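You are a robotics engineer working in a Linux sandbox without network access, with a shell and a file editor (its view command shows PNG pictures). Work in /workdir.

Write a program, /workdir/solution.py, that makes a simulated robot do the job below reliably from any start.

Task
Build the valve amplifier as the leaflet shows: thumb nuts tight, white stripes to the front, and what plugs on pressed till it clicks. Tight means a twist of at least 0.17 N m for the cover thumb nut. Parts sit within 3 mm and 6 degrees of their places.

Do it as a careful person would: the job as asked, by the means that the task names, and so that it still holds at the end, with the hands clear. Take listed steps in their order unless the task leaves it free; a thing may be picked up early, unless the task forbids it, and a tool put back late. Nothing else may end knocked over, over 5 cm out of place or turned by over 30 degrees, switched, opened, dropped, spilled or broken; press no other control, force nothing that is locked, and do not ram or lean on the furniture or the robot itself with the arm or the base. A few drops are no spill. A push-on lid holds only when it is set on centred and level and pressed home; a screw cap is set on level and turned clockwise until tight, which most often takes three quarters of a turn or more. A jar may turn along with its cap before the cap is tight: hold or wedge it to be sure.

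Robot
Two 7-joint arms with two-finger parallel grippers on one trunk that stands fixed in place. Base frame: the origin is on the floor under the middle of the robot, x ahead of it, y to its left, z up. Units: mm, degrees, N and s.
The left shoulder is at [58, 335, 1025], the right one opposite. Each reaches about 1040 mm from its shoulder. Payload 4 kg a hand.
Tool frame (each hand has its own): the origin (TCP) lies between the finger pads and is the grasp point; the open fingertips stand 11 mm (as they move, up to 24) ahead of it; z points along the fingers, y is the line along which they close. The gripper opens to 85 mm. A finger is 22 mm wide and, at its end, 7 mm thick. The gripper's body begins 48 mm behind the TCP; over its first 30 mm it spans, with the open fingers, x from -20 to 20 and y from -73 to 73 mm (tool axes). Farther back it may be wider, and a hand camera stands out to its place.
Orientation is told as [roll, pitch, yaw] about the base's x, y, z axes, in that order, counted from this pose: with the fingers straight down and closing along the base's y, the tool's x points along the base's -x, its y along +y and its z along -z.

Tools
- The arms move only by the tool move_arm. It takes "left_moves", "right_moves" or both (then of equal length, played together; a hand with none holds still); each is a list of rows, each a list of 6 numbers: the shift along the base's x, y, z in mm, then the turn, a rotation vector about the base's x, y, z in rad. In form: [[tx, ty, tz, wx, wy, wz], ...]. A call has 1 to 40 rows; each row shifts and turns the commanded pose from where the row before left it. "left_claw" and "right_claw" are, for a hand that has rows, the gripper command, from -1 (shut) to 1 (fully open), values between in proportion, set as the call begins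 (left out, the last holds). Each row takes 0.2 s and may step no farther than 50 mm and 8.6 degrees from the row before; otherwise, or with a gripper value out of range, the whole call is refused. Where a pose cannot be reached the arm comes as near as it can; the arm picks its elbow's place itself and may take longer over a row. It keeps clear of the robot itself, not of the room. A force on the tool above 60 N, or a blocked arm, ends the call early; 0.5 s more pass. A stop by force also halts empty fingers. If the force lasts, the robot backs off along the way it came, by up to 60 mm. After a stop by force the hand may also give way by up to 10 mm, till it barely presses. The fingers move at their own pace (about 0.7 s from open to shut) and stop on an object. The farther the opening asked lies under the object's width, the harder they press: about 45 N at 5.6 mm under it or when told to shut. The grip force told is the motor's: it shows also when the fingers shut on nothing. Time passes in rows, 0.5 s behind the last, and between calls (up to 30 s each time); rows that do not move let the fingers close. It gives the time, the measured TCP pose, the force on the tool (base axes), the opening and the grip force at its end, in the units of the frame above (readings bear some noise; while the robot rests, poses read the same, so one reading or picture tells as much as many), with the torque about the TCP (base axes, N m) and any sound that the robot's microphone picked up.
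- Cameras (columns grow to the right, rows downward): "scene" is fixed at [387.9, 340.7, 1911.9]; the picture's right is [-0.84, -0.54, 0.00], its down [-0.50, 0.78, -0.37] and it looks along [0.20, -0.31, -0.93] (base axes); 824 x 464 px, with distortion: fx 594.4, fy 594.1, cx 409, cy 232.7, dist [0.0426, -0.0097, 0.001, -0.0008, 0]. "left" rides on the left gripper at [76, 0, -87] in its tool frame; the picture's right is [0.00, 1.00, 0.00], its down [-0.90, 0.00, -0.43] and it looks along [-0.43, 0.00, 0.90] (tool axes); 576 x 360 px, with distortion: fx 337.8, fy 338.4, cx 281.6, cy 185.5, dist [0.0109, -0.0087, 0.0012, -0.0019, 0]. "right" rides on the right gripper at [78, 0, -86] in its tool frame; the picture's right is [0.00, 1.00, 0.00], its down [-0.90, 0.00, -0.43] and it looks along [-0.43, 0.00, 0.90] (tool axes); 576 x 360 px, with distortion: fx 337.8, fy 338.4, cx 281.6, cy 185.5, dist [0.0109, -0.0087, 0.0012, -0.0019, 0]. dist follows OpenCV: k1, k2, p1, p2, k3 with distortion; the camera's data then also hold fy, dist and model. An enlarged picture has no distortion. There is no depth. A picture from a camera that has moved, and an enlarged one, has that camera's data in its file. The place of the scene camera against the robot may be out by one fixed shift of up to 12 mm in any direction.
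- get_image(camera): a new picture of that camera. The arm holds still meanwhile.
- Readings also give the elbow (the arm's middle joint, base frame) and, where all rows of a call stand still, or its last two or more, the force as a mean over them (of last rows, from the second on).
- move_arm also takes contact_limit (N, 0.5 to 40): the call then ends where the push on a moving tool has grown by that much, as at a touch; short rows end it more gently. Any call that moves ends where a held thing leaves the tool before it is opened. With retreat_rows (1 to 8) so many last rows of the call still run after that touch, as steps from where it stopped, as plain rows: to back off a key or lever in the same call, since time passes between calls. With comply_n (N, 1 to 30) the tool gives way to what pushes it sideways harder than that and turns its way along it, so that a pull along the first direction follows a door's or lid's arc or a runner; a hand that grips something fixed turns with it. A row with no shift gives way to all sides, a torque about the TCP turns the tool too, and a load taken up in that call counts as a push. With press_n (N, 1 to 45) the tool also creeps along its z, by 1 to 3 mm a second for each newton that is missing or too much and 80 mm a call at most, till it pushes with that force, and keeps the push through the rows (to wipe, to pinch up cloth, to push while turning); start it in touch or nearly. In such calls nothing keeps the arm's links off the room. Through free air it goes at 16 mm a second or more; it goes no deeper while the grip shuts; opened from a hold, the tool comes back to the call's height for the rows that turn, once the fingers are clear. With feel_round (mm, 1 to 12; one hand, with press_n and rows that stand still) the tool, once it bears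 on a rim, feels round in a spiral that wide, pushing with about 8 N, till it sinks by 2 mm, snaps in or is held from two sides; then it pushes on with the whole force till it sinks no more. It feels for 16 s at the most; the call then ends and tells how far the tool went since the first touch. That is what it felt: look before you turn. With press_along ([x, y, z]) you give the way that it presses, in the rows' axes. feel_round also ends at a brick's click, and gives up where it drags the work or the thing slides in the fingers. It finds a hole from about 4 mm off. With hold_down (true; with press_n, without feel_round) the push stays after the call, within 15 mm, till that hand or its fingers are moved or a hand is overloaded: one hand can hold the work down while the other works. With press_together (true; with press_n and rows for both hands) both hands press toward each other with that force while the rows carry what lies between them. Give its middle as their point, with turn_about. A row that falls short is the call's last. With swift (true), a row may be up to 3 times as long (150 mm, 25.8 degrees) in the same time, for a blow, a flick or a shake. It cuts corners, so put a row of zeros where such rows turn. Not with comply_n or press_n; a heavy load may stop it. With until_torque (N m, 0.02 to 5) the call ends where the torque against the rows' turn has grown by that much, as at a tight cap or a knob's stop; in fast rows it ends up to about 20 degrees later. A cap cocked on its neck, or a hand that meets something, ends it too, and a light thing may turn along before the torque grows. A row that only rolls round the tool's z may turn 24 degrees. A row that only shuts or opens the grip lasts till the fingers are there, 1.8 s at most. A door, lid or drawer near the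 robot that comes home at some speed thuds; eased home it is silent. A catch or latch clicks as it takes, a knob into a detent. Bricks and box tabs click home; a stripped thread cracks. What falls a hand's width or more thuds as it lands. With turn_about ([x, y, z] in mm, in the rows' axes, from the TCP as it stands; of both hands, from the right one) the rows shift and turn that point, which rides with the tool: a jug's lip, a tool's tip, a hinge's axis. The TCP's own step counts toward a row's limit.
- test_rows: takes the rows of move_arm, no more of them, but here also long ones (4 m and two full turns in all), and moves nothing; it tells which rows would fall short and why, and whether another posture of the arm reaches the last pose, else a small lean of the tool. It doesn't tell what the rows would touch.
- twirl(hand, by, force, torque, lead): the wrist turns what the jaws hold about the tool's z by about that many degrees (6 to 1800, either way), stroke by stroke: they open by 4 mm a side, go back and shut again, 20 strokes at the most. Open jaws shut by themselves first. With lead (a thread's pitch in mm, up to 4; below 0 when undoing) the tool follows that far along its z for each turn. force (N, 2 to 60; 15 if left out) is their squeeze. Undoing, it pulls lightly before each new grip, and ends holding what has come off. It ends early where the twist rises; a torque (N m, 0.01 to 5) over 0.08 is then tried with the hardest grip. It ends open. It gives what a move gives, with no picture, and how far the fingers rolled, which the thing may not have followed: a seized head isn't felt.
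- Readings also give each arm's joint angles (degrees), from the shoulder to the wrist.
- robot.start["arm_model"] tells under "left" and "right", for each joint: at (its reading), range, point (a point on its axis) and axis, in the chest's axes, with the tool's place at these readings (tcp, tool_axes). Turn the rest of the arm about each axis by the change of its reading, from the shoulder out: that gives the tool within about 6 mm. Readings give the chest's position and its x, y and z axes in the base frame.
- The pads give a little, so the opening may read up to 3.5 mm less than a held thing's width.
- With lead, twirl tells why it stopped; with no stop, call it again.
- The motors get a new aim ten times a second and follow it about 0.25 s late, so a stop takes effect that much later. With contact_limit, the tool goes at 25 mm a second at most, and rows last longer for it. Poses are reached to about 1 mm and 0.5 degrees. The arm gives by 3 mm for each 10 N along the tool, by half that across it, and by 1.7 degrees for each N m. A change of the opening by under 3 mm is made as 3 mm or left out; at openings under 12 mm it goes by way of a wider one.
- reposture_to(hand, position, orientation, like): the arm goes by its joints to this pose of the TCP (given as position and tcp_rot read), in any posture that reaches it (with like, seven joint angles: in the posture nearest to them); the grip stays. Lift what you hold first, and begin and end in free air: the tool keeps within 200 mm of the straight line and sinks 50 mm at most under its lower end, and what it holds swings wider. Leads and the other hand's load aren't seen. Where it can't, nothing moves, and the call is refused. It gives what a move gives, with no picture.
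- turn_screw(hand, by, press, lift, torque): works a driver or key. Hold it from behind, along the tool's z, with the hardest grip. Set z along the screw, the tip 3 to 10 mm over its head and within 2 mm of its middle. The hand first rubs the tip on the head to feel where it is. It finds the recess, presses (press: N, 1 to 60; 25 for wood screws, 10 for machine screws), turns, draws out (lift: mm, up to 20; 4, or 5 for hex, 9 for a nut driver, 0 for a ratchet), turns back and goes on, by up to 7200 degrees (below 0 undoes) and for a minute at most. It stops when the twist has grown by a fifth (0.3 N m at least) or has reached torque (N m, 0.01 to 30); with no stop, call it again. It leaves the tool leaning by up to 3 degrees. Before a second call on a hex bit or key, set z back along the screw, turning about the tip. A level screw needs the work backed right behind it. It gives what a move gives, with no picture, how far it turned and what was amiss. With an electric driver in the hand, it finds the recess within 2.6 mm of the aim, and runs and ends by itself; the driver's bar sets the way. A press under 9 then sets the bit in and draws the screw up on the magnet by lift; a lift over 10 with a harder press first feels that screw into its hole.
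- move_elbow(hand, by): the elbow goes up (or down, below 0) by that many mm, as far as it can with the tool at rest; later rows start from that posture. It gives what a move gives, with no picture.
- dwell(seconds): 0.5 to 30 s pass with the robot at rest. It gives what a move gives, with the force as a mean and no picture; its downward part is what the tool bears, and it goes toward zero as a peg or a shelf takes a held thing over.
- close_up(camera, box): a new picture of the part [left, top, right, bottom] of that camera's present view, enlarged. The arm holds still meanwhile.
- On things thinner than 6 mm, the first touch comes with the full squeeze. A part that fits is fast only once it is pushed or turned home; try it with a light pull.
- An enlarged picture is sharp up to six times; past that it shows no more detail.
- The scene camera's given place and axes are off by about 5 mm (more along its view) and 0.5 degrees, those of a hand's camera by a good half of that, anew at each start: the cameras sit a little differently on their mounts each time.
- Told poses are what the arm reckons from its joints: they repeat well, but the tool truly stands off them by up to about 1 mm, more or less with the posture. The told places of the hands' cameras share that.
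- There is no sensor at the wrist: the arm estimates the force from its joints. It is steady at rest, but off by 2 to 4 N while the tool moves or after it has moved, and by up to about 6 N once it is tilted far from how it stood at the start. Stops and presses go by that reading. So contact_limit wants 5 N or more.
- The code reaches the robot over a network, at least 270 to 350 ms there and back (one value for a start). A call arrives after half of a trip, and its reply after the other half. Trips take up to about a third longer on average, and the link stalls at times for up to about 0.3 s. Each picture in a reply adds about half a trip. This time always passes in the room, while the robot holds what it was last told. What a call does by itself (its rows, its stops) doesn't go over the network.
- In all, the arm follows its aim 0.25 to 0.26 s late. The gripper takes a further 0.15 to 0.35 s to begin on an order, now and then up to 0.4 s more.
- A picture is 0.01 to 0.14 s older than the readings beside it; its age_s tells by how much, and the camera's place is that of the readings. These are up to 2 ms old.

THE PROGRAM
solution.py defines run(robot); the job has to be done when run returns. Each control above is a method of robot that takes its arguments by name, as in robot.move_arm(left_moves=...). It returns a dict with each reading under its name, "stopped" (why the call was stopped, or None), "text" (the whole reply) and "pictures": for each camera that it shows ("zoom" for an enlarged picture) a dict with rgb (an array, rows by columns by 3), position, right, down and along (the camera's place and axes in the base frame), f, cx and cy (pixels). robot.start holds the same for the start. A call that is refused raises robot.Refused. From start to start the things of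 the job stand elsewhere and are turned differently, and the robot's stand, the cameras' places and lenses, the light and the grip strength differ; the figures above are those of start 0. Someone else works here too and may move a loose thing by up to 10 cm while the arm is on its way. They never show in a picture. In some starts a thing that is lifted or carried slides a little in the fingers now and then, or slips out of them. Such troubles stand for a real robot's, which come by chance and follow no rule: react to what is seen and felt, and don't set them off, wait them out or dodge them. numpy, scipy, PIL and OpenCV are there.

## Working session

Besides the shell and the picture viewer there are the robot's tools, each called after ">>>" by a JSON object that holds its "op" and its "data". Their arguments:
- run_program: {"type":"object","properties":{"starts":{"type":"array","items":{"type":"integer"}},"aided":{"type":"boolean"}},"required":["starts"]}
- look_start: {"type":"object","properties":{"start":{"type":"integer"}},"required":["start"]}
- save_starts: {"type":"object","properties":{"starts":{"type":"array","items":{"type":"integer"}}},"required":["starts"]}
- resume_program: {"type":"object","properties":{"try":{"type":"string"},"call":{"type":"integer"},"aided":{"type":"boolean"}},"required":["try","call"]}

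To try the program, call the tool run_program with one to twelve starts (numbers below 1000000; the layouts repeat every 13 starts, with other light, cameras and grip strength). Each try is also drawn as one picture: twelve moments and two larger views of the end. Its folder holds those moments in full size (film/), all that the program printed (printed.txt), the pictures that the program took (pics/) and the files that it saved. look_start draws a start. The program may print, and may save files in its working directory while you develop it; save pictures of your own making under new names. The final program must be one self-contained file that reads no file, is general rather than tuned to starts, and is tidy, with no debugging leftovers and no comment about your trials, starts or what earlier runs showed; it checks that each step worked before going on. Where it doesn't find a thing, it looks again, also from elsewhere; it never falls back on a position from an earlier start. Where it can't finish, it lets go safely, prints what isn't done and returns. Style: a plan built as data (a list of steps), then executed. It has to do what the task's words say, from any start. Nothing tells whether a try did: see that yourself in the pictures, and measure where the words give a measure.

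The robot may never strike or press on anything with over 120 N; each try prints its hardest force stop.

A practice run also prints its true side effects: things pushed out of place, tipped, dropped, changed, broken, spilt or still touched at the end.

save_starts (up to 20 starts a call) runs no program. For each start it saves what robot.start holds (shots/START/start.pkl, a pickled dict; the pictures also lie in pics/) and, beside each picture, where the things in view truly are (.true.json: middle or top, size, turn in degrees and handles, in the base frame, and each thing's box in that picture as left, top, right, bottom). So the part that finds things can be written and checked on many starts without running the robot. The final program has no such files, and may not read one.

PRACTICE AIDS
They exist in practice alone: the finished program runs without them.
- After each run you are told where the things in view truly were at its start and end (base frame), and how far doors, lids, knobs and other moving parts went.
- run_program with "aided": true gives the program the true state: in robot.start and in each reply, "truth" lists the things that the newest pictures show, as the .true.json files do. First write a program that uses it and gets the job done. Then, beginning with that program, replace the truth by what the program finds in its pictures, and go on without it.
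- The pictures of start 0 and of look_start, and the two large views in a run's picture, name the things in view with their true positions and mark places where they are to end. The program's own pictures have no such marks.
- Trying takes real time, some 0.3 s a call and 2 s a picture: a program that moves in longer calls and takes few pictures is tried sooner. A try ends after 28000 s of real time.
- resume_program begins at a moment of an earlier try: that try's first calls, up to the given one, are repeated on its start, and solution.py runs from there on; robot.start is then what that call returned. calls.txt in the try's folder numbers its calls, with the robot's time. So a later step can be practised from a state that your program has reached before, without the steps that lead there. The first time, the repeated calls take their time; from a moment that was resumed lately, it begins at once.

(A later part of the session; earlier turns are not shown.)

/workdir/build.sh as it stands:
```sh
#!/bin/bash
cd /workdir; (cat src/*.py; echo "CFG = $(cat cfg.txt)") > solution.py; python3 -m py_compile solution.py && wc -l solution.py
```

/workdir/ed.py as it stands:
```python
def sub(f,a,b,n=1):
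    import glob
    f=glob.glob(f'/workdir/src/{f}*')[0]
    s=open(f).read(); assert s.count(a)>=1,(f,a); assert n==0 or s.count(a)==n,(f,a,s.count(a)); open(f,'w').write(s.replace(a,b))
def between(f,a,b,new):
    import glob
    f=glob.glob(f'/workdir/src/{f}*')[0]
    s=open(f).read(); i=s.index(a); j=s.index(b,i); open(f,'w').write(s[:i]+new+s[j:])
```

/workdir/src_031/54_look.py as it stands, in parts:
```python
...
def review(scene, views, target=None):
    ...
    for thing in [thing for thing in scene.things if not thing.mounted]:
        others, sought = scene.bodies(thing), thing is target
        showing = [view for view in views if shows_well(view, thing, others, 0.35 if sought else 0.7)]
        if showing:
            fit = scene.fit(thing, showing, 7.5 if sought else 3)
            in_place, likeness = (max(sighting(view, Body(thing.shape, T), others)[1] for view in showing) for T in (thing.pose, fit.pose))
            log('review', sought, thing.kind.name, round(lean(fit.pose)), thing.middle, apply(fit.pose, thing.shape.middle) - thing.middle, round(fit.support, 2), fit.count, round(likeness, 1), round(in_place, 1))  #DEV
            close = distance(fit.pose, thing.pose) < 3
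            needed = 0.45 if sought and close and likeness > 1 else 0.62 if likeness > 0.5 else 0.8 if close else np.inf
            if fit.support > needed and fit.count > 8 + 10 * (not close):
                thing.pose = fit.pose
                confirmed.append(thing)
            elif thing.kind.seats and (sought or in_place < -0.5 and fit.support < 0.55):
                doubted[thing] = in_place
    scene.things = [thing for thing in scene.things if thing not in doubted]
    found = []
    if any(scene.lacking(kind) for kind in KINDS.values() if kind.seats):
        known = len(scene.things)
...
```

```bash
cd /workdir; python3 - <<'E'
from ed import *
sub('54','''            needed = 0.45 if sought and close and likeness > 1 else 0.62 if likeness > 0.5 else 0.8 if close else np.inf
''','''            alike = likeness > (-0.5 if sought and close else 0.5)
            needed = 0.45 if sought and close and likeness > 1 else 0.62 if alike else 0.8 if close else np.inf
''')
E
./build.sh; rm -rf src_032; cp -r src src_032; df -h /workdir | tail -1; du -sh runs
```

```text
2781 solution.py
/dev/vda        252G  5.3G   76G   7% /
3.4G	runs
```

>>> {"op": "run_program", "data": {"starts": [183,185,188,189,190,192,194], "aided": true}}

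```text
start 183: the program ran to its end; ended at 1613 s after 833 calls; force stops 0; side effects: none; picture: runs/032_start183/film.png
truly, at the start (base frame, mm): amplifier chassis middle [700.0, -20.0, 816.0], turned -90.0 degrees; transformer cover middle [745.0, -277.0, 785.0], turned -58.0 degrees; transformer cover middle [784.0, -387.0, 785.0], turned -73.0 degrees; rectifier valve middle [735.0, 335.0, 815.0], turned -65.0 degrees; power valve middle [575.0, 265.0, 808.0], turned -120.0 degrees; power valve middle [655.0, 335.0, 808.0], turned -80.0 degrees; power valve middle [655.0, 195.0, 808.0], turned -50.0 degrees; power valve middle [735.0, 265.0, 808.0], turned -105.0 degrees; driver valve middle [575.0, 195.0, 798.0], turned -125.0 degrees; driver valve middle [655.0, 265.0, 798.0], turned -70.0 degrees; filter capacitor middle [735.0, 195.0, 799.0], turned -60.0 degrees; filter capacitor middle [575.0, 335.0, 799.0], turned -115.0 degrees; cover thumb nut middle [690.0, -235.0, 768.0], turned -90.0 degrees; cover thumb nut middle [690.0, -303.0, 768.0], turned -90.0 degrees; fuse carrier middle [813.0, -491.0, 759.0], turned 154.0 degrees; pointer knob middle [539.0, -320.0, 770.0], turned -92.0 degrees
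truly, at the end (base frame, mm): amplifier chassis middle [692.0, -15.0, 816.0], turned -87.0 degrees; transformer cover middle [747.0, 107.0, 835.0], turned -87.0 degrees; transformer cover middle [761.0, -130.0, 835.0], turned -87.0 degrees; rectifier valve middle [680.0, -16.0, 863.0], turned -87.0 degrees; power valve middle [687.0, -138.0, 856.0], turned -87.0 degrees; power valve middle [684.0, -77.0, 856.0], turned -88.0 degrees; power valve middle [673.0, 106.0, 856.0], turned -86.0 degrees; power valve middle [677.0, 45.0, 856.0], turned -86.0 degrees; driver valve middle [611.0, 102.0, 846.0], turned -86.0 degrees; driver valve middle [626.0, -141.0, 846.0], turned -88.0 degrees; filter capacitor middle [751.0, 40.0, 847.0], turned -90.0 degrees; filter capacitor middle [757.0, -63.0, 847.0], turned -85.0 degrees; cover thumb nut middle [747.0, 106.0, 867.0], turned -107.0 degrees; cover thumb nut middle [761.0, -129.0, 867.0], turned -110.0 degrees; fuse carrier middle [754.0, -12.0, 831.0], turned 122.0 degrees; pointer knob middle [620.0, -19.0, 824.0], turned -83.0 degrees
  a thumb nut did not get tight
  the hand did not get round a thumb nut
  the chassis was not where it had been
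  the left hand did not get through: stopped in row 5 (left hand): the held thing left the tool; the commanded pose is now the measured one

start 185: the program ran to its end; ended at 1326 s after 669 calls; force stops 0; side effects: none; picture: runs/032_start185/film.png
truly, at the start (base frame, mm): amplifier chassis middle [700.0, 30.0, 816.0], turned -90.0 degrees; transformer cover middle [686.0, -393.0, 780.0], turned -7.0 degrees; transformer cover middle [771.0, -215.0, 785.0], turned -134.0 degrees; rectifier valve middle [735.0, 385.0, 815.0], turned -65.0 degrees; power valve middle [575.0, 315.0, 808.0], turned -120.0 degrees; power valve middle [655.0, 385.0, 808.0], turned -80.0 degrees; power valve middle [655.0, 245.0, 808.0], turned -50.0 degrees; power valve middle [735.0, 315.0, 808.0], turned -105.0 degrees; driver valve middle [575.0, 245.0, 798.0], turned -125.0 degrees; driver valve middle [655.0, 315.0, 798.0], turned -70.0 degrees; filter capacitor middle [735.0, 245.0, 799.0], turned -60.0 degrees; filter capacitor middle [554.0, 174.0, 776.0], turned -118.0 degrees; cover thumb nut middle [658.0, -190.0, 768.0], turned -139.0 degrees; cover thumb nut middle [690.0, -253.0, 768.0], turned -90.0 degrees; fuse carrier middle [825.0, -292.0, 770.0], turned -19.0 degrees; pointer knob middle [595.0, -184.0, 770.0], turned 179.0 degrees
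truly, at the end (base frame, mm): amplifier chassis middle [700.0, 30.0, 816.0], turned -90.0 degrees; transformer cover middle [761.0, -89.0, 835.0], turned 90.0 degrees; transformer cover middle [762.0, 148.0, 835.0], turned 180.0 degrees; rectifier valve middle [688.0, 30.0, 863.0], turned -91.0 degrees; power valve middle [688.0, -31.0, 856.0], turned -90.0 degrees; power valve middle [688.0, -92.0, 856.0], turned -90.0 degrees; power valve middle [688.0, 152.0, 856.0], turned -88.0 degrees; power valve middle [688.0, 91.0, 856.0], turned -90.0 degrees; driver valve middle [626.0, 152.0, 846.0], turned -90.0 degrees; driver valve middle [626.0, -92.0, 846.0], turned -89.0 degrees; filter capacitor middle [762.0, 82.0, 847.0], turned -98.0 degrees; filter capacitor middle [762.0, -22.0, 847.0], turned -90.0 degrees; cover thumb nut middle [762.0, 148.0, 867.0], turned -176.0 degrees; cover thumb nut middle [762.0, -88.0, 867.0], turned -125.0 degrees; fuse carrier middle [762.0, 30.0, 831.0], turned -150.0 degrees; pointer knob middle [628.0, 88.0, 824.0], turned -89.0 degrees
  the capacitor did not come up
  the capacitor did not come up
not done well: a capacitor may sit askew, and does not come off again

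start 188: the program ran to its end; ended at 1546 s after 764 calls; force stops 0; side effects: none; picture: runs/032_start188/film.png
truly, at the start (base frame, mm): amplifier chassis middle [700.0, -20.0, 816.0], turned -90.0 degrees; transformer cover middle [790.0, -245.0, 785.0], turned -78.0 degrees; transformer cover middle [810.0, -430.0, 783.0], turned 141.0 degrees; rectifier valve middle [735.0, 335.0, 815.0], turned -65.0 degrees; power valve middle [575.0, 265.0, 808.0], turned -120.0 degrees; power valve middle [655.0, 335.0, 808.0], turned -80.0 degrees; power valve middle [655.0, 195.0, 808.0], turned -50.0 degrees; power valve middle [759.0, 289.0, 776.0], turned 99.0 degrees; driver valve middle [575.0, 195.0, 798.0], turned -125.0 degrees; driver valve middle [655.0, 265.0, 798.0], turned -70.0 degrees; filter capacitor middle [711.0, 168.0, 776.0], turned -129.0 degrees; filter capacitor middle [621.0, 334.0, 776.0], turned -16.0 degrees; cover thumb nut middle [690.0, -235.0, 768.0], turned -90.0 degrees; cover thumb nut middle [690.0, -303.0, 768.0], turned -90.0 degrees; fuse carrier middle [576.0, -301.0, 770.0], turned -26.0 degrees; pointer knob middle [538.0, -64.0, 770.0], turned -87.0 degrees
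truly, at the end (base frame, mm): amplifier chassis middle [700.0, -20.0, 816.0], turned -90.0 degrees; transformer cover middle [762.0, 99.0, 835.0], turned -90.0 degrees; transformer cover middle [763.0, -138.0, 835.0], turned -180.0 degrees; rectifier valve middle [688.0, -20.0, 863.0], turned -90.0 degrees; power valve middle [688.0, 41.0, 856.0], turned -89.0 degrees; power valve middle [688.0, 102.0, 856.0], turned -89.0 degrees; power valve middle [688.0, -81.0, 856.0], turned -91.0 degrees; power valve middle [688.0, -142.0, 856.0], turned -88.0 degrees; driver valve middle [626.0, 102.0, 846.0], turned -90.0 degrees; driver valve middle [626.0, -142.0, 846.0], turned -87.0 degrees; filter capacitor middle [762.0, 32.0, 847.0], turned -90.0 degrees; filter capacitor middle [762.0, -72.0, 847.0], turned -91.0 degrees; cover thumb nut middle [762.0, 98.0, 867.0], turned -175.0 degrees; cover thumb nut middle [762.0, -138.0, 867.0], turned -78.0 degrees; fuse carrier middle [762.0, -20.0, 831.0], turned 179.0 degrees; pointer knob middle [628.0, 38.0, 824.0], turned -89.0 degrees

start 189: the program ran to its end; ended at 3379 s after 1326 calls; force stops 0; side effects: none; picture: runs/032_start189/film.png
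truly, at the start (base frame, mm): amplifier chassis middle [700.0, -20.0, 816.0], turned -90.0 degrees; transformer cover middle [647.0, -414.0, 785.0], turned 167.0 degrees; transformer cover middle [781.0, -432.0, 782.0], turned 63.0 degrees; rectifier valve middle [735.0, 335.0, 815.0], turned -65.0 degrees; power valve middle [575.0, 265.0, 808.0], turned -120.0 degrees; power valve middle [655.0, 335.0, 808.0], turned -80.0 degrees; power valve middle [655.0, 195.0, 808.0], turned -50.0 degrees; power valve middle [735.0, 265.0, 808.0], turned -105.0 degrees; driver valve middle [575.0, 195.0, 798.0], turned -125.0 degrees; driver valve middle [655.0, 265.0, 798.0], turned -70.0 degrees; filter capacitor middle [548.0, 140.0, 776.0], turned 164.0 degrees; filter capacitor middle [605.0, 477.0, 765.0], turned 65.0 degrees; cover thumb nut middle [690.0, -235.0, 768.0], turned -90.0 degrees; cover thumb nut middle [651.0, -288.0, 768.0], turned -91.0 degrees; fuse carrier middle [754.0, -339.0, 770.0], turned -9.0 degrees; pointer knob middle [731.0, -241.0, 770.0], turned 79.0 degrees
truly, at the end (base frame, mm): amplifier chassis middle [700.0, -20.0, 816.0], turned -90.0 degrees; transformer cover middle [762.0, 98.0, 835.0], turned 90.0 degrees; transformer cover middle [763.0, -137.0, 835.0], turned 90.0 degrees; rectifier valve middle [688.0, -20.0, 863.0], turned -89.0 degrees; power valve middle [688.0, 41.0, 856.0], turned -90.0 degrees; power valve middle [688.0, -81.0, 856.0], turned -89.0 degrees; power valve middle [688.0, -142.0, 856.0], turned -90.0 degrees; power valve middle [688.0, 102.0, 856.0], turned -90.0 degrees; driver valve middle [626.0, 102.0, 846.0], turned -88.0 degrees; driver valve middle [626.0, -142.0, 846.0], turned -91.0 degrees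; filter capacitor middle [762.0, -72.0, 847.0], turned -90.0 degrees; filter capacitor middle [762.0, 32.0, 847.0], turned -89.0 degrees; cover thumb nut middle [762.0, 98.0, 867.0], turned -141.0 degrees; cover thumb nut middle [762.0, -138.0, 867.0], turned -123.0 degrees; fuse carrier middle [882.0, -39.0, 767.0], turned -48.0 degrees; pointer knob middle [628.0, 38.0, 824.0], turned -89.0 degrees
  the fuse carrier has slipped
  no fuse carrier can be gripped
  the fingers did not close on the fuse carrier
  the fingers did not close on the fuse carrier
  no fuse carrier can be gripped
  no fuse carrier can be gripped
  no fuse carrier can be gripped
  no fuse carrier can be gripped
  no fuse carrier can be gripped
  no fuse carrier can be gripped
  the fingers did not close on the fuse carrier
  no fuse carrier can be gripped
FAILED put on fuse carrier 1

start 190: the program ran to its end; ended at 1567 s after 730 calls; force stops 0; side effects: none; picture: runs/032_start190/film.png
truly, at the start (base frame, mm): amplifier chassis middle [629.0, 27.0, 816.0], turned 84.0 degrees; transformer cover middle [738.0, -207.0, 785.0], turned -129.0 degrees; transformer cover middle [825.0, -306.0, 785.0], turned 146.0 degrees; rectifier valve middle [735.0, 385.0, 815.0], turned -65.0 degrees; power valve middle [575.0, 315.0, 808.0], turned -120.0 degrees; power valve middle [655.0, 385.0, 808.0], turned -80.0 degrees; power valve middle [655.0, 245.0, 808.0], turned -50.0 degrees; power valve middle [735.0, 315.0, 808.0], turned -105.0 degrees; driver valve middle [575.0, 245.0, 798.0], turned -125.0 degrees; driver valve middle [655.0, 315.0, 798.0], turned -70.0 degrees; filter capacitor middle [735.0, 245.0, 799.0], turned -60.0 degrees; filter capacitor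 middle [545.0, 412.0, 776.0], turned 110.0 degrees; cover thumb nut middle [690.0, -185.0, 768.0], turned -90.0 degrees; cover thumb nut middle [690.0, -253.0, 768.0], turned -90.0 degrees; fuse carrier middle [626.0, -257.0, 770.0], turned 137.0 degrees; pointer knob middle [545.0, -226.0, 770.0], turned 73.0 degrees
truly, at the end (base frame, mm): amplifier chassis middle [629.0, 27.0, 816.0], turned 84.0 degrees; transformer cover middle [556.0, -84.0, 835.0], turned -96.0 degrees; transformer cover middle [581.0, 150.0, 835.0], turned 174.0 degrees; rectifier valve middle [641.0, 26.0, 863.0], turned 85.0 degrees; power valve middle [654.0, 147.0, 856.0], turned 82.0 degrees; power valve middle [647.0, 86.0, 856.0], turned 86.0 degrees; power valve middle [628.0, -96.0, 856.0], turned 84.0 degrees; power valve middle [634.0, -35.0, 856.0], turned 85.0 degrees; driver valve middle [689.0, -102.0, 846.0], turned 84.0 degrees; driver valve middle [716.0, 140.0, 846.0], turned 86.0 degrees; filter capacitor middle [562.0, -18.0, 847.0], turned 83.0 degrees; filter capacitor middle [573.0, 85.0, 847.0], turned 84.0 degrees; cover thumb nut middle [555.0, -84.0, 867.0], turned -117.0 degrees; cover thumb nut middle [580.0, 151.0, 867.0], turned -110.0 degrees; fuse carrier middle [567.0, 33.0, 831.0], turned 113.0 degrees; pointer knob middle [694.0, -39.0, 824.0], turned 86.0 degrees
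  the capacitor is no longer between the fingers

start 192: the program ran to its end; ended at 1572 s after 810 calls; force stops 0; side effects: none; picture: runs/032_start192/film.png
truly, at the start (base frame, mm): amplifier chassis middle [675.0, -48.0, 816.0], turned -178.0 degrees; transformer cover middle [821.0, -284.0, 785.0], turned -116.0 degrees; transformer cover middle [765.0, -393.0, 785.0], turned -105.0 degrees; rectifier valve middle [735.0, 335.0, 815.0], turned -65.0 degrees; power valve middle [575.0, 265.0, 808.0], turned -120.0 degrees; power valve middle [655.0, 335.0, 808.0], turned -80.0 degrees; power valve middle [655.0, 195.0, 808.0], turned -50.0 degrees; power valve middle [735.0, 265.0, 808.0], turned -105.0 degrees; driver valve middle [575.0, 195.0, 798.0], turned -125.0 degrees; driver valve middle [655.0, 265.0, 798.0], turned -70.0 degrees; filter capacitor middle [722.0, 108.0, 776.0], turned 79.0 degrees; filter capacitor middle [669.0, 136.0, 776.0], turned -58.0 degrees; cover thumb nut middle [690.0, -235.0, 768.0], turned -90.0 degrees; cover thumb nut middle [690.0, -303.0, 768.0], turned -90.0 degrees; fuse carrier middle [654.0, -378.0, 770.0], turned -130.0 degrees; pointer knob middle [551.0, -232.0, 770.0], turned -150.0 degrees
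truly, at the end (base frame, mm): amplifier chassis middle [675.0, -48.0, 816.0], turned -178.0 degrees; transformer cover middle [796.0, -106.0, 835.0], turned -88.0 degrees; transformer cover middle [559.0, -113.0, 835.0], turned -89.0 degrees; rectifier valve middle [675.0, -36.0, 863.0], turned -177.0 degrees; power valve middle [553.0, -40.0, 856.0], turned -179.0 degrees; power valve middle [736.0, -34.0, 856.0], turned -178.0 degrees; power valve middle [614.0, -38.0, 856.0], turned -178.0 degrees; power valve middle [797.0, -32.0, 856.0], turned -178.0 degrees; driver valve middle [551.0, 22.0, 846.0], turned -177.0 degrees; driver valve middle [795.0, 29.0, 846.0], turned -178.0 degrees; filter capacitor middle [625.0, -112.0, 847.0], turned -178.0 degrees; filter capacitor middle [729.0, -109.0, 847.0], turned -179.0 degrees; cover thumb nut middle [795.0, -107.0, 867.0], turned -133.0 degrees; cover thumb nut middle [559.0, -114.0, 867.0], turned -120.0 degrees; fuse carrier middle [677.0, -110.0, 831.0], turned 152.0 degrees; pointer knob middle [731.0, 25.0, 824.0], turned -178.0 degrees

start 194: the program ran to its end; ended at 1353 s after 682 calls; force stops 0; side effects: none; picture: runs/032_start194/film.png
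truly, at the start (base frame, mm): amplifier chassis middle [700.0, 30.0, 816.0], turned -90.0 degrees; transformer cover middle [825.0, -382.0, 782.0], turned -152.0 degrees; transformer cover middle [748.0, -231.0, 785.0], turned -10.0 degrees; rectifier valve middle [735.0, 385.0, 815.0], turned -65.0 degrees; power valve middle [575.0, 315.0, 808.0], turned -120.0 degrees; power valve middle [655.0, 385.0, 808.0], turned -80.0 degrees; power valve middle [655.0, 245.0, 808.0], turned -50.0 degrees; power valve middle [706.0, 296.0, 776.0], turned -6.0 degrees; driver valve middle [575.0, 245.0, 798.0], turned -125.0 degrees; driver valve middle [655.0, 315.0, 798.0], turned -70.0 degrees; filter capacitor middle [735.0, 245.0, 799.0], turned -60.0 degrees; filter capacitor middle [522.0, 505.0, 765.0], turned 128.0 degrees; cover thumb nut middle [690.0, -185.0, 768.0], turned -90.0 degrees; cover thumb nut middle [690.0, -253.0, 768.0], turned -90.0 degrees; fuse carrier middle [698.0, -365.0, 770.0], turned 159.0 degrees; pointer knob middle [546.0, -259.0, 770.0], turned 168.0 degrees
truly, at the end (base frame, mm): amplifier chassis middle [700.0, 30.0, 816.0], turned -90.0 degrees; transformer cover middle [763.0, -88.0, 835.0], turned 180.0 degrees; transformer cover middle [762.0, 147.0, 835.0], turned -90.0 degrees; rectifier valve middle [688.0, 30.0, 863.0], turned -90.0 degrees; power valve middle [688.0, -31.0, 856.0], turned -90.0 degrees; power valve middle [688.0, 91.0, 856.0], turned -89.0 degrees; power valve middle [688.0, 152.0, 856.0], turned -90.0 degrees; power valve middle [688.0, -92.0, 856.0], turned -91.0 degrees; driver valve middle [626.0, 152.0, 846.0], turned -91.0 degrees; driver valve middle [626.0, -92.0, 846.0], turned -91.0 degrees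; filter capacitor middle [762.0, 81.0, 847.0], turned -90.0 degrees; filter capacitor middle [762.0, -23.0, 847.0], turned -90.0 degrees; cover thumb nut middle [762.0, 147.0, 867.0], turned -146.0 degrees; cover thumb nut middle [762.0, -89.0, 867.0], turned -119.0 degrees; fuse carrier middle [762.0, 29.0, 831.0], turned -135.0 degrees; pointer knob middle [628.0, 30.0, 824.0], turned -90.0 degrees
```

```bash
cd /workdir; grep -n "== done" runs/032_start185/log.txt | cut -c1-100; grep -nE "PRINT|trued" runs/032_start185/log.txt | cut -c1-140
```

```text
10:[16 v10 21s] == done; next: put on cover 1 cpu 70 real 229
43:[38 v19 91s] == done; next: put on cover 2 cpu 75 real 333
72:[56 v26 125s] == done; next: put on thumb nut 1 cpu 77 real 399
104:[76 v33 166s] == done; next: tighten thumb nut 1 cpu 81 real 464
206:[155 v34 351s] == done; next: put on thumb nut 2 cpu 82 real 1041
235:[174 v41 380s] == done; next: tighten thumb nut 2 cpu 85 real 1095
344:[258 v42 587s] == done; next: put on fuse carrier 1 cpu 86 real 1708
378:[279 v49 623s] == done; next: put on capacitor 1 cpu 91 real 1802
472:[335 v67 741s] == done; next: put on capacitor 2 cpu 110 real 2045
554:[387 v87 841s] == done; next: put on rectifier 1 cpu 122 real 2222
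599:[413 v98 889s] == done; next: put on power valve 1 cpu 134 real 2310
651:[442 v110 935s] == done; next: put on power valve 2 cpu 142 real 2399
693:[467 v120 974s] == done; next: put on power valve 3 cpu 147 real 2483
754:[500 v136 1027s] == done; next: put on power valve 4 cpu 156 real 2577
799:[526 v146 1072s] == done; next: put on driver valve 1 cpu 163 real 2652
846:[554 v158 1114s] == done; next: put on driver valve 2 cpu 169 real 2728
908:[590 v171 1171s] == done; next: put on knob 1 cpu 175 real 2810
954:[615 v180 1214s] == done; next: put on knob 2 cpu 179 real 2878
1000:[642 v189 1278s] == done; next: put on knob 3 cpu 184 real 2960
1047:[668 v198 1321s] == done; next: None cpu 187 real 3029
9:[16 v10 21s] PRINT done: find the chassis and the parts
42:[38 v19 91s] PRINT done: put on cover 1
71:[56 v26 125s] PRINT done: put on cover 2
103:[76 v33 166s] PRINT done: put on thumb nut 1
205:[155 v34 351s] PRINT done: tighten thumb nut 1
234:[174 v41 380s] PRINT done: put on thumb nut 2
343:[258 v42 587s] PRINT done: tighten thumb nut 2
377:[279 v49 623s] PRINT done: put on fuse carrier 1
423:[305 v60 684s] trued -7.4
425:[305 v60 684s] trued 2.0
455:[323 v65 715s] PRINT   the capacitor did not come up
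468:[333 v67 737s] PRINT   the capacitor did not come up
470:[335 v67 741s] PRINT not done well: a capacitor may sit askew, and does not come off again
471:[335 v67 741s] PRINT done: put on capacitor 1
540:[380 v86 831s] trued -0.3
553:[387 v87 841s] PRINT done: put on capacitor 2
587:[407 v97 880s] trued 0.8
598:[413 v98 889s] PRINT done: put on rectifier 1
631:[433 v108 921s] trued False
633:[433 v108 921s] trued 1.6
650:[442 v110 935s] PRINT done: put on power valve 1
677:[459 v118 962s] trued 0.3
692:[467 v120 974s] PRINT done: put on power valve 2
736:[492 v134 1015s] trued False
738:[492 v134 1015s] trued -2.3
753:[500 v136 1027s] PRINT done: put on power valve 3
781:[517 v144 1057s] trued 1.0
798:[526 v146 1072s] PRINT done: put on power valve 4
830:[546 v156 1102s] trued 0.8
845:[554 v158 1114s] PRINT done: put on driver valve 1
874:[571 v166 1142s] trued 4.0
876:[571 v166 1142s] trued 2.6
907:[590 v171 1171s] PRINT done: put on driver valve 2
940:[608 v179 1204s] trued knob 0.3
953:[615 v180 1214s] PRINT done: put on knob 1
986:[635 v188 1268s] trued knob 0.1
999:[642 v189 1278s] PRINT done: put on knob 2
1031:[660 v197 1310s] trued knob -0.3
1046:[668 v198 1321s] PRINT done: put on knob 3
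```

```bash
cd /workdir; sed -n 378,472p runs/032_start185/log.txt | grep -vE "review False|chassis 0" | cut -c1-200; cat t89.py
```

```text
[279 v49 623s] == done; next: put on capacitor 1 cpu 91 real 1802
[279 v49 623s] plan capacitor [735.9 245.  800.1] 0 left 5.8 margin 9.0 w 30 tilts 20 20 to [761.7  79.9 823.5] 0 True
[280 v49 637s]     mv r 35 {'_claw': 0.41} at [644.9 199.7 976. ] err [-1.8  2.2 -0. ] 0.3 F [ 0.  -2.1  0.2] Mz 0.21 w 60.0 q [ 38  54 -24  45  34  58  65] 
[281 v50 637s] review True capacitor 0 [735.9 245.  800.1] [-1.2 -0.9 -0.1] 0.83 195 4.5 4.2
[281 v50 637s] stripe 141 0.43 -0.28 0.0
[282 v51 637s] other power valve [735.4 314.8 808.5] [-0.6 -0.6 -0.1] 0.7 118
[282 v51 637s] stripe 171 0.41 0.35 0.0
[283 v52 637s] other power valve [655.2 244.2 808.6] [-0.6 -0.2 -0. ] 0.62 87
[283 v52 637s] stripe 108 0.19 -0.22 3.0
[283 v52 637s] plan capacitor [734.9 244.1 799.9] 1 left 6.3 margin 9.0 w 30 tilts 20 20 to [761.7  79.9 823.5] 0 True
[284 v52 649s]     mv r 35 {} at [ 388.5 -421.2 1170.7] err [-1.5 -1.2  0.7] 0.3 F [ 0.3 -1.7 -0.2] Mz 0.2 w 60.0 q [-34   1  20 100 -44  93 -72] 
[285 v52 652s]   call reposture_to {'hand': 'left'} None [] [0.4, 0.8, -1.9] 40.4 []
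[286 v52 654s]     mv l 8 {'_claw': 0.08} at [728.5 245.  874.5] err [-0.2 -0.9 -0.2] 0.2 F [ 0.4 -0.2 -1.1] Mz -0.02 w 46.4 q [  34   55   58   77  -63   58 -131] 
[287 v53 654s] review True capacitor 0 [734.9 244.1 799.9] [ 0.1  0.7 -0.1] 0.86 217 4.7 4.6
[288 v53 656s]     mv l 1 {} at [728.3 246.4 874.9] err [-0.6  0.4  0.2] 0.3 F [ 1.  -0.7 -1.7] Mz 0.05 w 46.4 q [  35   56   60   77  -62   58 -138] 
[289 v53 659s]     mv l 4 {'limit': 9} at [728.4 245.9 835.9] err [-0.5 -0.1 -0.6] 0.2 F [ 0.3  0.4 -0.9] Mz 0.05 w 46.4 q [  35   59   58   79  -66   55 -135] 
[290 v54 659s] at grasp 0.86 274 4.4 [ 1.  -0.2 -0.2  0.1 -0.   0. ] hand off [ 0.7  0.4 -0.3]
[291 v54 661s]     mv l 1 {'_claw': -1.0} at [728.6 246.1 836.7] err [-0.6 -0.1  0.4] 0.4 F [-1.3  0.5 -0.8] Mz 0.07 w 29.6 q [  35   59   59   79  -66   55 -136] 
[292 v54 662s]     mv l 2 {} at [728.2 246.3 858.7] err [-1.   0.1  0.4] 0.4 F [ 0.  -0.3 -2.1] Mz 0.03 w 29.6 q [  35   57   60   78  -64   57 -137] 
[293 v54 665s]     mv l 8 {} at [756.   85.1 938.7] err [-0.9  0.4 -0. ] 0.2 F [-1.3 -0.1 -2.4] Mz 0.12 w 29.6 q [  32   58   52   48  -58   75 -129] 
[295 v56 665s] witness 0.75 485 [ 0.9 -1.  -0.4]
[295 v56 665s] held 2 0.84 362 5.93 [[-0.6 -0.3 -0.4] [-0.4  0.4  0. ]] 0.86 371 5.89 [[-0.8 -0.2 -0.4] [-0.4  0.7  0. ]]
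[295 v56 665s] line up [-1.4 -1.9 54.9] 0.9 2.53
[296 v56 669s]     mv l 5 {'limit': 9} at [756.9  85.3 899.6] err [-0.1 -0.9 -1. ] 0.2 F [ 0.5  1.3 -1.6] Mz 0.08 w 29.6 q [  34   60   53   53  -60   70 -125] 
[298 v58 669s] witness 0.74 525 [ 1.1 -1.2 -0.6]
[298 v58 669s] held 2 0.87 368 5.81 [[-0.6  0.   0.4] [ 0.1 -0.1  0. ]] 0.85 363 5.77 [[-0.7  0.1  0.4] [ 0.1  0.   0. ]]
[298 v58 669s] line up [ 0.3 -0.8 15.8] 0.2 0.83
[299 v58 673s]     mv l 2 {'limit': 9} at [756.2  86.2 900.6] err [-0.6 -0.3 -0. ] 0.2 F [ 0.8  1.1 -1.7] Mz 0.03 w 29.6 q [  34   60   53   53  -60   70 -125] 
[300 v58 675s]   call move_arm {'contact_limit': 7} stopped in row 7 (left hand): the force on the tool changed by as much as was asked; the commanded pose now li [] [-0.6, -1.8, -0.5] 29.6 []
[300 v58 675s]     mv l 9 {'limit': 7} at [756.6  86.5 894.4] err [-0.2  0.  11.3] 0.2 F [-0.6 -1.8 -0.5] Mz 0.22 w 29.6 q [  34   60   52   54  -60   70 -125] 
[300 v58 675s] lowered 9.8
[301 v58 677s]   call move_arm {'contact_limit': 7} stopped in row 5 (left hand): the force on the tool changed by as much as was asked; the commanded pose now li [] [0.0, -2.1, -0.4] 29.6 []
[301 v58 677s]     mv l 6 {'limit': 7} at [756.6  86.5 894.4] err [-0.2  0.  11.3] 0.2 F [ 0.  -2.1 -0.4] Mz 0.23 w 29.6 q [  34   60   52   54  -60   70 -125] 
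[301 v58 677s] lowered 9.8
[302 v58 683s]   call move_arm {'press_n': 9, 'press_along': [0, 0, -1], 'feel_round': 4} stopped in row 3 (left hand): it sank and bears again, or is held from two sides; the commanded pose is now th
[302 v58 683s]     mv l 3 {'ess_n': 9, 'along': [0, 0, -1], 'round': 4} at [754.1  86.7 886. ] err [-2.5  0.2 -8.4] 0.9 F [2.2 1.  0.4] Mz -0.02 w 29.6 q [  35   60   52   55  -59   68 -125] ['the lef
[302 v58 683s] felt 1.4 [-2.7  0.2]
[303 v58 684s]     mv l 2 {'limit': 7} at [754.5  87.9 885.9] err [0.4 1.2 2.8] 0.4 F [ 0.6 -0.8  2.2] Mz 0.07 w 29.6 q [  34   60   51   55  -59   68 -124] 
[303 v58 684s] lowered 1.3
[305 v60 684s] witness 0.68 483 [ 1.  -1.1 -0.5]
[305 v60 684s] stripe 150 0.49 -0.45 -0.0
[305 v60 684s] trued -7.4
[305 v60 684s] stripe 77 0.56 0.71 -0.0
[305 v60 684s] trued 2.0
[306 v60 687s]   call move_arm {'press_n': 28, 'press_along': [0, 0, -1], 'comply_n': 3} None ['heard: snap'] [0.3, -1.3, 17.5] 29.6 []
[306 v60 687s]     mv l 3 {'ess_n': 28, 'along': [0, 0, -1], 'ply_n': 3} at [756.8  86.4 883.9] err [ 2.1 -1.8 -2.4] 1.0 F [ 0.3 -1.3 17.5] Mz 0.19 w 29.6 q [  34   60   50   56  -60   67 -123] 
[307 v60 689s]   call move_arm {'press_n': 6, 'press_along': [0, 0, -1]} None [] [3.2, -2.5, 7.4] 29.6 []
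[307 v60 689s]     mv l 3 {'ess_n': 6, 'along': [0, 0, -1]} at [756.8  86.4 883.9] err [0. 0. 0.] 0.1 F [ 3.2 -2.5  7.4] Mz 0.19 w 29.6 q [  34   60   50   56  -60   67 -123] 
[308 v60 690s]     mv l 1 {'_claw': 0.08} at [756.7  86.5 883.7] err [-0.1  0.1 -0.2] 0.0 F [ 1.4 -0.8 -2.2] Mz 0.07 w 46.0 q [  34   60   50   56  -60   67 -123] 
[309 v60 692s]     mv l 2 {} at [754.   86.7 914.7] err [-2.8  0.3 -8.3] 1.2 F [-0.1  0.  -2.6] Mz 0.06 w 46.4 q [  33   58   51   52  -57   71 -126] 
[310 v60 693s]     mv l 1 {} at [756.9  86.5 923.1] err [0.1 0.1 0.1] 0.1 F [ 0.1  1.6 -0.1] Mz -0.08 w 46.0 q [  33   58   51   52  -58   71 -126] 
[311 v61 693s] stripe 144 0.41 -0.38 -0.0
[311 v61 693s] check capacitor True 0.92 223 [ 0.2 -0.2 -0. ] 0.1 -8.1
[312 v61 696s]     mv l 4 {'_claw': 0.41} at [698.5  36.1 988.8] err [ 0.1 -0.4  0.6] 0.4 F [ 0.1  0.1 -2.7] Mz 0.01 w 60.0 q [  57   58   67   50  -34   74 -137] 
[313 v62 696s] stripe 169 0.47 0.07 1.0
[313 v62 696s] check capacitor True 0.93 200 [-0.3 -0.1  0.8] 0.2 -8.0
[313 v62 696s] plan capacitor [759.6  81.7 847.3] 0 left 1.6 margin 9.0 w 30 tilts 20 20 to [762.3  81.4 823.1] 0 True
[314 v62 700s]     mv l 1 {'_claw': 0.41} at [ 668.    35.6 1021.4] err [-0.2 -0.2 -0.5] 0.4 F [-0.7 -1.1 -1.8] Mz 0.07 w 60.4 q [  64   55   72   58  -33   72 -136] 
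[315 v63 700s] review True capacitor 0 [759.6  81.7 847.3] [ 3.3 -0.3 -0.2] 0.93 155 4.3 3.3
[315 v63 700s] stripe 174 0.51 0.09 0.0
[315 v63 700s] plan capacitor [762.9  81.4 847.1] 0 left 1.6 margin 9.0 w 30 tilts 20 20 to [762.3  81.4 823.1] 0 True
[316 v63 705s]     mv l 4 {'_claw': 0.08} at [757.6  86.4 921.4] err [-1.5  0.2 -0.5] 0.3 F [-0.3  0.4 -0.7] Mz -0.03 w 46.0 q [  30   59   48   47  -57   75 -121] 
[317 v64 705s] review True capacitor 0 [762.9  81.4 847.1] [-0.9  0.7  0.7] 0.91 166 4.5 4.4
[318 v64 707s]     mv l 1 {} at [757.9  86.8 921.6] err [-0.8 -0.3 -0. ] 0.4 F [-0.2  0.4 -1. ] Mz 0.06 w 46.0 q [  28   59   47   45  -57   76 -118] 
[319 v64 709s]     mv l 5 {'limit': 9} at [758.5  85.9 878.2] err [-0.2 -1.2 -0.3] 0.4 F [ 0.6 -0.4 -0.1] Mz 0.07 w 46.0 q [  29   61   46   49  -58   71 -116] 
[320 v65 709s] at grasp 0.9 198 4.0 [-0.2  0.2  0.2  0.2  0.2 -0. ] hand off [-0.5 -0.2  0.3]
[321 v65 712s]     mv l 1 {'_claw': -1.0} at [758.7  86.2 878.6] err [ 0.1 -0.4  0.1] 0.1 F [ 0.5  0.1 -0.3] Mz 0.07 w 30.0 q [  29   61   46   49  -58   72 -116] 
[322 v65 713s]     mv l 2 {} at [758.8  86.1 878.7] err [  0.2  -0.5 -21.8] 0.7 F [  9.5  -3.9 -14.7] Mz 0.04 w 30.0 q [  29   62   47   48  -58   73 -116] 
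[323 v65 715s]   call move_arm {'comply_n': 4} stopped in row 2 (left hand): the arm was blocked; the commanded pose is now the measured one [] [-2.2, -1.3, -2.1] 30.0 []
[323 v65 715s]     mv l 2 {'ply_n': 4} at [759.6  85.6 879.5] err [  1.  -1. -43.] 4.1 F [-2.2 -1.3 -2.1] Mz 0.11 w 30.0 q [  28   64   47   40  -56   78 -121] 
[323 v65 715s] 
[323 v65 715s] PRINT   the capacitor did not come up
[325 v65 719s]     mv l 1 {'_claw': 0.04} at [759.7  85.7 879.5] err [0.1 0.2 0. ] 0.5 F [-0.3  1.  -1.4] Mz 0.13 w 44.4 q [  27   64   47   40  -56   78 -121] 
[325 v65 719s] plan capacitor [761.8  82.2 848. ] 0 left 2.9 margin 9.0 w 30 tilts 20 20 to [762.3  81.4 823.1] 0 True
[326 v65 727s]     mv l 25 {'_claw': 0.08} at [759.3  88.3 923.1] err [0.8 1.2 0.3] 0.5 F [ 3.1  0.2 -2.3] Mz -0.14 w 47.2 q [ 22  57  27  43 -38  72  55] 
[327 v66 727s] review True capacitor 0 [761.8  82.2 848. ] [ 0.1 -0.2  0. ] 0.81 92 3.6 3.6
[328 v66 729s]     mv l 1 {} at [758.4  87.5 922.4] err [-0.2  0.6 -0.3] 0.1 F [ 0.7  0.7 -2.1] Mz -0.01 w 47.2 q [ 22  57  27  44 -38  72  55] 
[329 v66 732s]     mv l 5 {'limit': 9} at [757.6  86.9 878.8] err [-1.  -0.   0.1] 0.2 F [ 1.8  0.7 -0.8] Mz 0.02 w 47.2 q [ 22  58  25  48 -39  66  57] 
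[330 v67 732s] at grasp 0.86 124 2.9 [ 0.5 -0.3  0.1 -0.4 -0.3  0. ] hand off [-0.3  0.1 -0.7]
[331 v67 734s]     mv l 1 {'_claw': -1.0} at [757.9  87.1 879. ] err [-0.7 -0.  -0.3] 0.1 F [ 1.3  1.3 -1.2] Mz 0.03 w 30.0 q [ 22  58  25  48 -39  66  57] 
[332 v67 736s]     mv l 2 {} at [758.1  87.  879.1] err [ -0.5  -0.1 -22.2] 0.6 F [  9.6  -2.3 -14.7] Mz 0.0 w 30.0 q [ 22  59  25  47 -38  67  57] 
[333 v67 737s]   call move_arm {'comply_n': 4} stopped in row 2 (left hand): the arm was blocked; the commanded pose is now the measured one [] [-0.9, 1.8, -1.5] 30.0 []
[333 v67 737s]     mv l 2 {'ply_n': 4} at [759.   86.6 879.5] err [  0.4  -0.5 -43.8] 3.6 F [-0.9  1.8 -1.5] Mz -0.04 w 30.0 q [ 22  61  25  40 -36  72  53] 
[333 v67 737s] 
[333 v67 737s] PRINT   the capacitor did not come up
[335 v67 741s]     mv l 1 {'_claw': 0.04} at [759.   86.8 879.5] err [0.  0.2 0. ] 0.5 F [ 0.9  0.  -1.2] Mz 0.05 w 44.4 q [ 22  61  25  40 -36  72  54] 
[335 v67 741s] PRINT not done well: a capacitor may sit askew, and does not come off again
[335 v67 741s] PRINT done: put on capacitor 1
[335 v67 741s] == done; next: put on capacitor 2 cpu 110 real 2045
# twist error (estimate - truth) of plugs, at the grasp view and at the views while held
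from vv import *
import re,glob
for f in sorted(glob.glob('runs/027*/log.txt')+glob.glob('runs/031*/log.txt')):
    folder=f[:-8]; kind=None; out=[]; rec=None
    for l in open(f):
        m=re.search(r'v(\d+) .*\] plan (\D+?) \[([^]]*)\] (\d+) (\w+).*tilts (\d+) (\d+).*(True|False)$',l)
        if m: kind=m[2]; pos=np.array(m[3].split(),float); seat=m[8]=='True'; desc=f"{m[5][0]}{m[6]}"
        if not kind or not KINDS[kind].plug or not seat: continue
        m=re.search(r'v(\d+) \d+s\] (at grasp|line up|check)',l)
        if not m: continue
        n=int(m[1]); d=pickle.load(open(f'{folder}/v/{n}.pkl','rb'))
        if not d['truth']: continue
        def near(p):
            c=[t for t in d['truth'] if kind.split()[0] in t['name']]
            t=min(c,key=lambda t:np.linalg.norm(np.array(t['centre'])-p),default=None)
            return t if t and np.linalg.norm(np.array(t['centre'])-p)<25 else None
        mid=KINDS[kind].shape.middle
        if m[2]=='at grasp':
            T=min((T for k,T,*_ in d['things'] if k==kind),key=lambda T:np.linalg.norm(apply(T,mid)-pos)); t=near(apply(T,mid))
            rec=[n,kind[:3],desc,t and round(wrap(heading(T[:3,0])-t['yaw']),1),None,None]; out.append(rec)
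        elif m[2]=='line up' and rec and d['load']:
            T=d['load'][0][1]; t=near(apply(T,mid))
            if t: rec[4]=round(wrap(heading(T[:3,0])-t['yaw']),1)
        elif m[2]=='check' and rec and ' True ' in l and rec[5] is None: rec[5]=float(l.split()[-1])
    print(folder[5:],' | '.join(' '.join(map(str,r)) for r in out))
```

```bash
cd /workdir; cat tr.py; python3 tr.py 032_start185 capacitor 53 61 | cut -c1-200; for f in runs/032_*; do echo $f; grep -E "trued [-0-9F]|check (cap|rect|power|driver)|felt" $f/log.txt | sed -E 's/^\[[0-9]+ v([0-9]+) [0-9]+s\] /\1 /' | awk '{ if ($2=="trued") printf "t(%s) ", $3; else if ($2=="felt") printf "FELT "; else printf "c%s(%s %s)\n", $1, $3, $NF }' | tr '\n' '|'; echo; done
```

```text
import sys,pickle,numpy as np
np.set_printoptions(precision=1,suppress=True,linewidth=200)
folder,name=sys.argv[1:3]
for n in sys.argv[3:]:
    d=pickle.load(open(f'runs/{folder}/v/{n}.pkl','rb'))
    print(n,'call',d['call'],'tool',d['tool'][:3,3],d['tool'][:3,2].round(2),[(t['centre'],t['yaw'],t['tilt']) for t in d['truth'] if name in t['name']])
53 call 287 tool [729.  245.4 874.7] [ 0.3 -0.1 -0.9] [([735.0, 245.0, 799.0], -60.0, 0), ([553.0, 174.0, 776.0], -118.0, 91)]
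61 call 311 tool [757.1  86.9 922.8] [ 0.3 -0.2 -0.9] [([762.0, 81.0, 847.0], -98.0, 0), ([553.0, 174.0, 776.0], -118.0, 91)]
runs/032_start183
t(-4.6) t(-2.3) c72(capacitor False)|c73(capacitor -3.2)|t(0.6) c108(capacitor 1.1)|t(1.3) c118(rectifier 0.3)|t(False) t(0.7) c127(power False)|c128(power 0.3)|t(-0.3) c137(power -1.2)|t(False) t(7.0) c146(power False)|c147(power 0.2)|c149(power False)|c150(power -0.2)|t(False) t(4.4) c160(power False)|c161(power 4.9)|c162(power 6.4)|t(False) t(-1.1) c170(power False)|c171(power 0.4)|t(False) t(-0.1) c182(driver False)|c183(driver 0.5)|t(False) t(-1.9) c192(driver False)|c193(driver -1.0)|FELT 
runs/032_start185
FELT t(-7.4) t(2.0) c61(capacitor -8.1)|c62(capacitor -8.0)|t(-0.3) c87(capacitor -0.5)|t(0.8) c98(rectifier 1.6)|t(False) t(1.6) c109(power False)|c110(power 0.6)|t(0.3) c119(power False)|c120(power 1.7)|t(False) t(-2.3) c135(power False)|c136(power 0.9)|t(1.0) c145(power False)|c146(power -0.2)|t(0.8) c157(driver False)|c158(driver 0.4)|t(4.0) t(2.6) c167(driver False)|c168(driver 0.9)|c170(driver False)|c171(driver 1.3)|
runs/032_start188
t(False) t(1.5) c78(capacitor False)|c79(capacitor -0.5)|t(-5.4) t(-4.2) c108(capacitor -5.3)|c109(capacitor -5.3)|t(-0.6) c117(capacitor -0.8)|t(0.2) c127(rectifier -0.6)|t(1.9) c138(power 1.3)|t(1.8) c152(power 0.6)|t(False) t(-1.6) c163(power False)|c164(power -2.0)|t(False) t(1.0) c186(power False)|c187(power 1.6)|t(False) t(1.0) c196(driver False)|c197(driver -0.8)|t(False) t(2.9) c206(driver False)|c207(driver 3.5)|c208(driver 2.6)|c210(driver False)|c211(driver 3.0)|
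runs/032_start189
t(4.8) t(5.4) c334(capacitor False)|c335(capacitor 6.0)|c336(capacitor 6.8)|t(-1.0) c344(capacitor False)|c345(capacitor 1.1)|FELT t(False) t(False) c372(capacitor False)|c373(capacitor -0.0)|c375(capacitor False)|c376(capacitor -0.2)|t(False) t(0.6) c390(rectifier False)|c391(rectifier 0.3)|t(False) t(-0.7) c402(power False)|c403(power -0.9)|t(-5.1) t(-0.6) c414(power False)|c415(power 0.3)|t(False) t(-1.0) c426(power False)|c427(power -0.2)|t(False) t(0.8) c441(power False)|c442(power -0.3)|t(False) t(3.2) c451(driver False)|c452(driver 2.7)|c454(driver False)|c455(driver 1.9)|t(False) t(-0.2) c464(driver False)|c465(driver -0.1)|
runs/032_start190
t(-0.1) c64(capacitor 0.8)|t(False) t(False) c93(capacitor False)|c94(capacitor 0.7)|c96(capacitor False)|c97(capacitor 0.4)|FELT t(False) t(False) c108(rectifier False)|c109(rectifier -0.1)|c111(rectifier False)|c112(rectifier 0.2)|FELT t(False) t(False) c121(power False)|c122(power -0.6)|c124(power False)|c125(power -0.8)|t(False) t(False) c134(power False)|c135(power 1.6)|c137(power False)|c138(power 1.2)|t(False) t(False) c147(power False)|c148(power -2.5)|c150(power False)|c151(power 1.4)|t(False) t(False) c163(power False)|c164(power -1.4)|c166(power False)|c167(power -1.8)|t(0.6) c176(driver False)|c177(driver 0.1)|t(False) t(False) c186(driver False)|c187(driver 1.7)|c189(driver False)|c190(driver 1.7)|FELT 
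runs/032_start192
FELT t(False) t(False) c76(capacitor False)|c77(capacitor 4.6)|c78(capacitor 5.4)|t(False) t(False) c88(capacitor False)|c89(capacitor -0.8)|c91(capacitor False)|c92(capacitor -0.8)|t(False) t(False) c117(capacitor False)|c118(capacitor 0.2)|c120(capacitor False)|c121(capacitor 0.4)|t(False) t(False) c134(rectifier False)|c135(rectifier 0.7)|c137(rectifier False)|c138(rectifier 1.3)|t(False) t(False) c149(power False)|c150(power -1.6)|c152(power False)|c153(power -0.9)|t(False) t(False) c162(power False)|c163(power 0.7)|c165(power False)|c166(power 0.8)|t(False) t(False) c179(power False)|c180(power 0.6)|c182(power False)|c183(power 0.2)|t(False) t(False) c193(power False)|c194(power -0.1)|c196(power False)|c197(power 0.2)|t(False) t(False) c206(driver False)|c207(driver 0.6)|c209(driver False)|c210(driver 0.6)|t(False) t(False) c221(driver False)|c222(driver 0.9)|c224(driver False)|c225(driver 1.0)|FELT FELT 
runs/032_start194
t(False) t(1.6) c66(capacitor False)|c67(capacitor -0.0)|t(-0.8) c89(capacitor -0.6)|t(2.7) t(-0.0) c98(rectifier False)|c99(rectifier 0.1)|t(False) t(-2.6) c108(power False)|c109(power -0.3)|c111(power False)|c112(power -0.4)|t(False) t(-0.1) c121(power False)|c122(power 2.3)|t(False) t(-1.9) c133(power False)|c134(power 1.0)|FELT t(False) t(-1.1) c157(power False)|c158(power -0.4)|t(False) t(-1.3) c167(driver False)|c168(driver -1.2)|t(False) t(-1.8) c177(driver False)|c178(driver -1.5)|
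```

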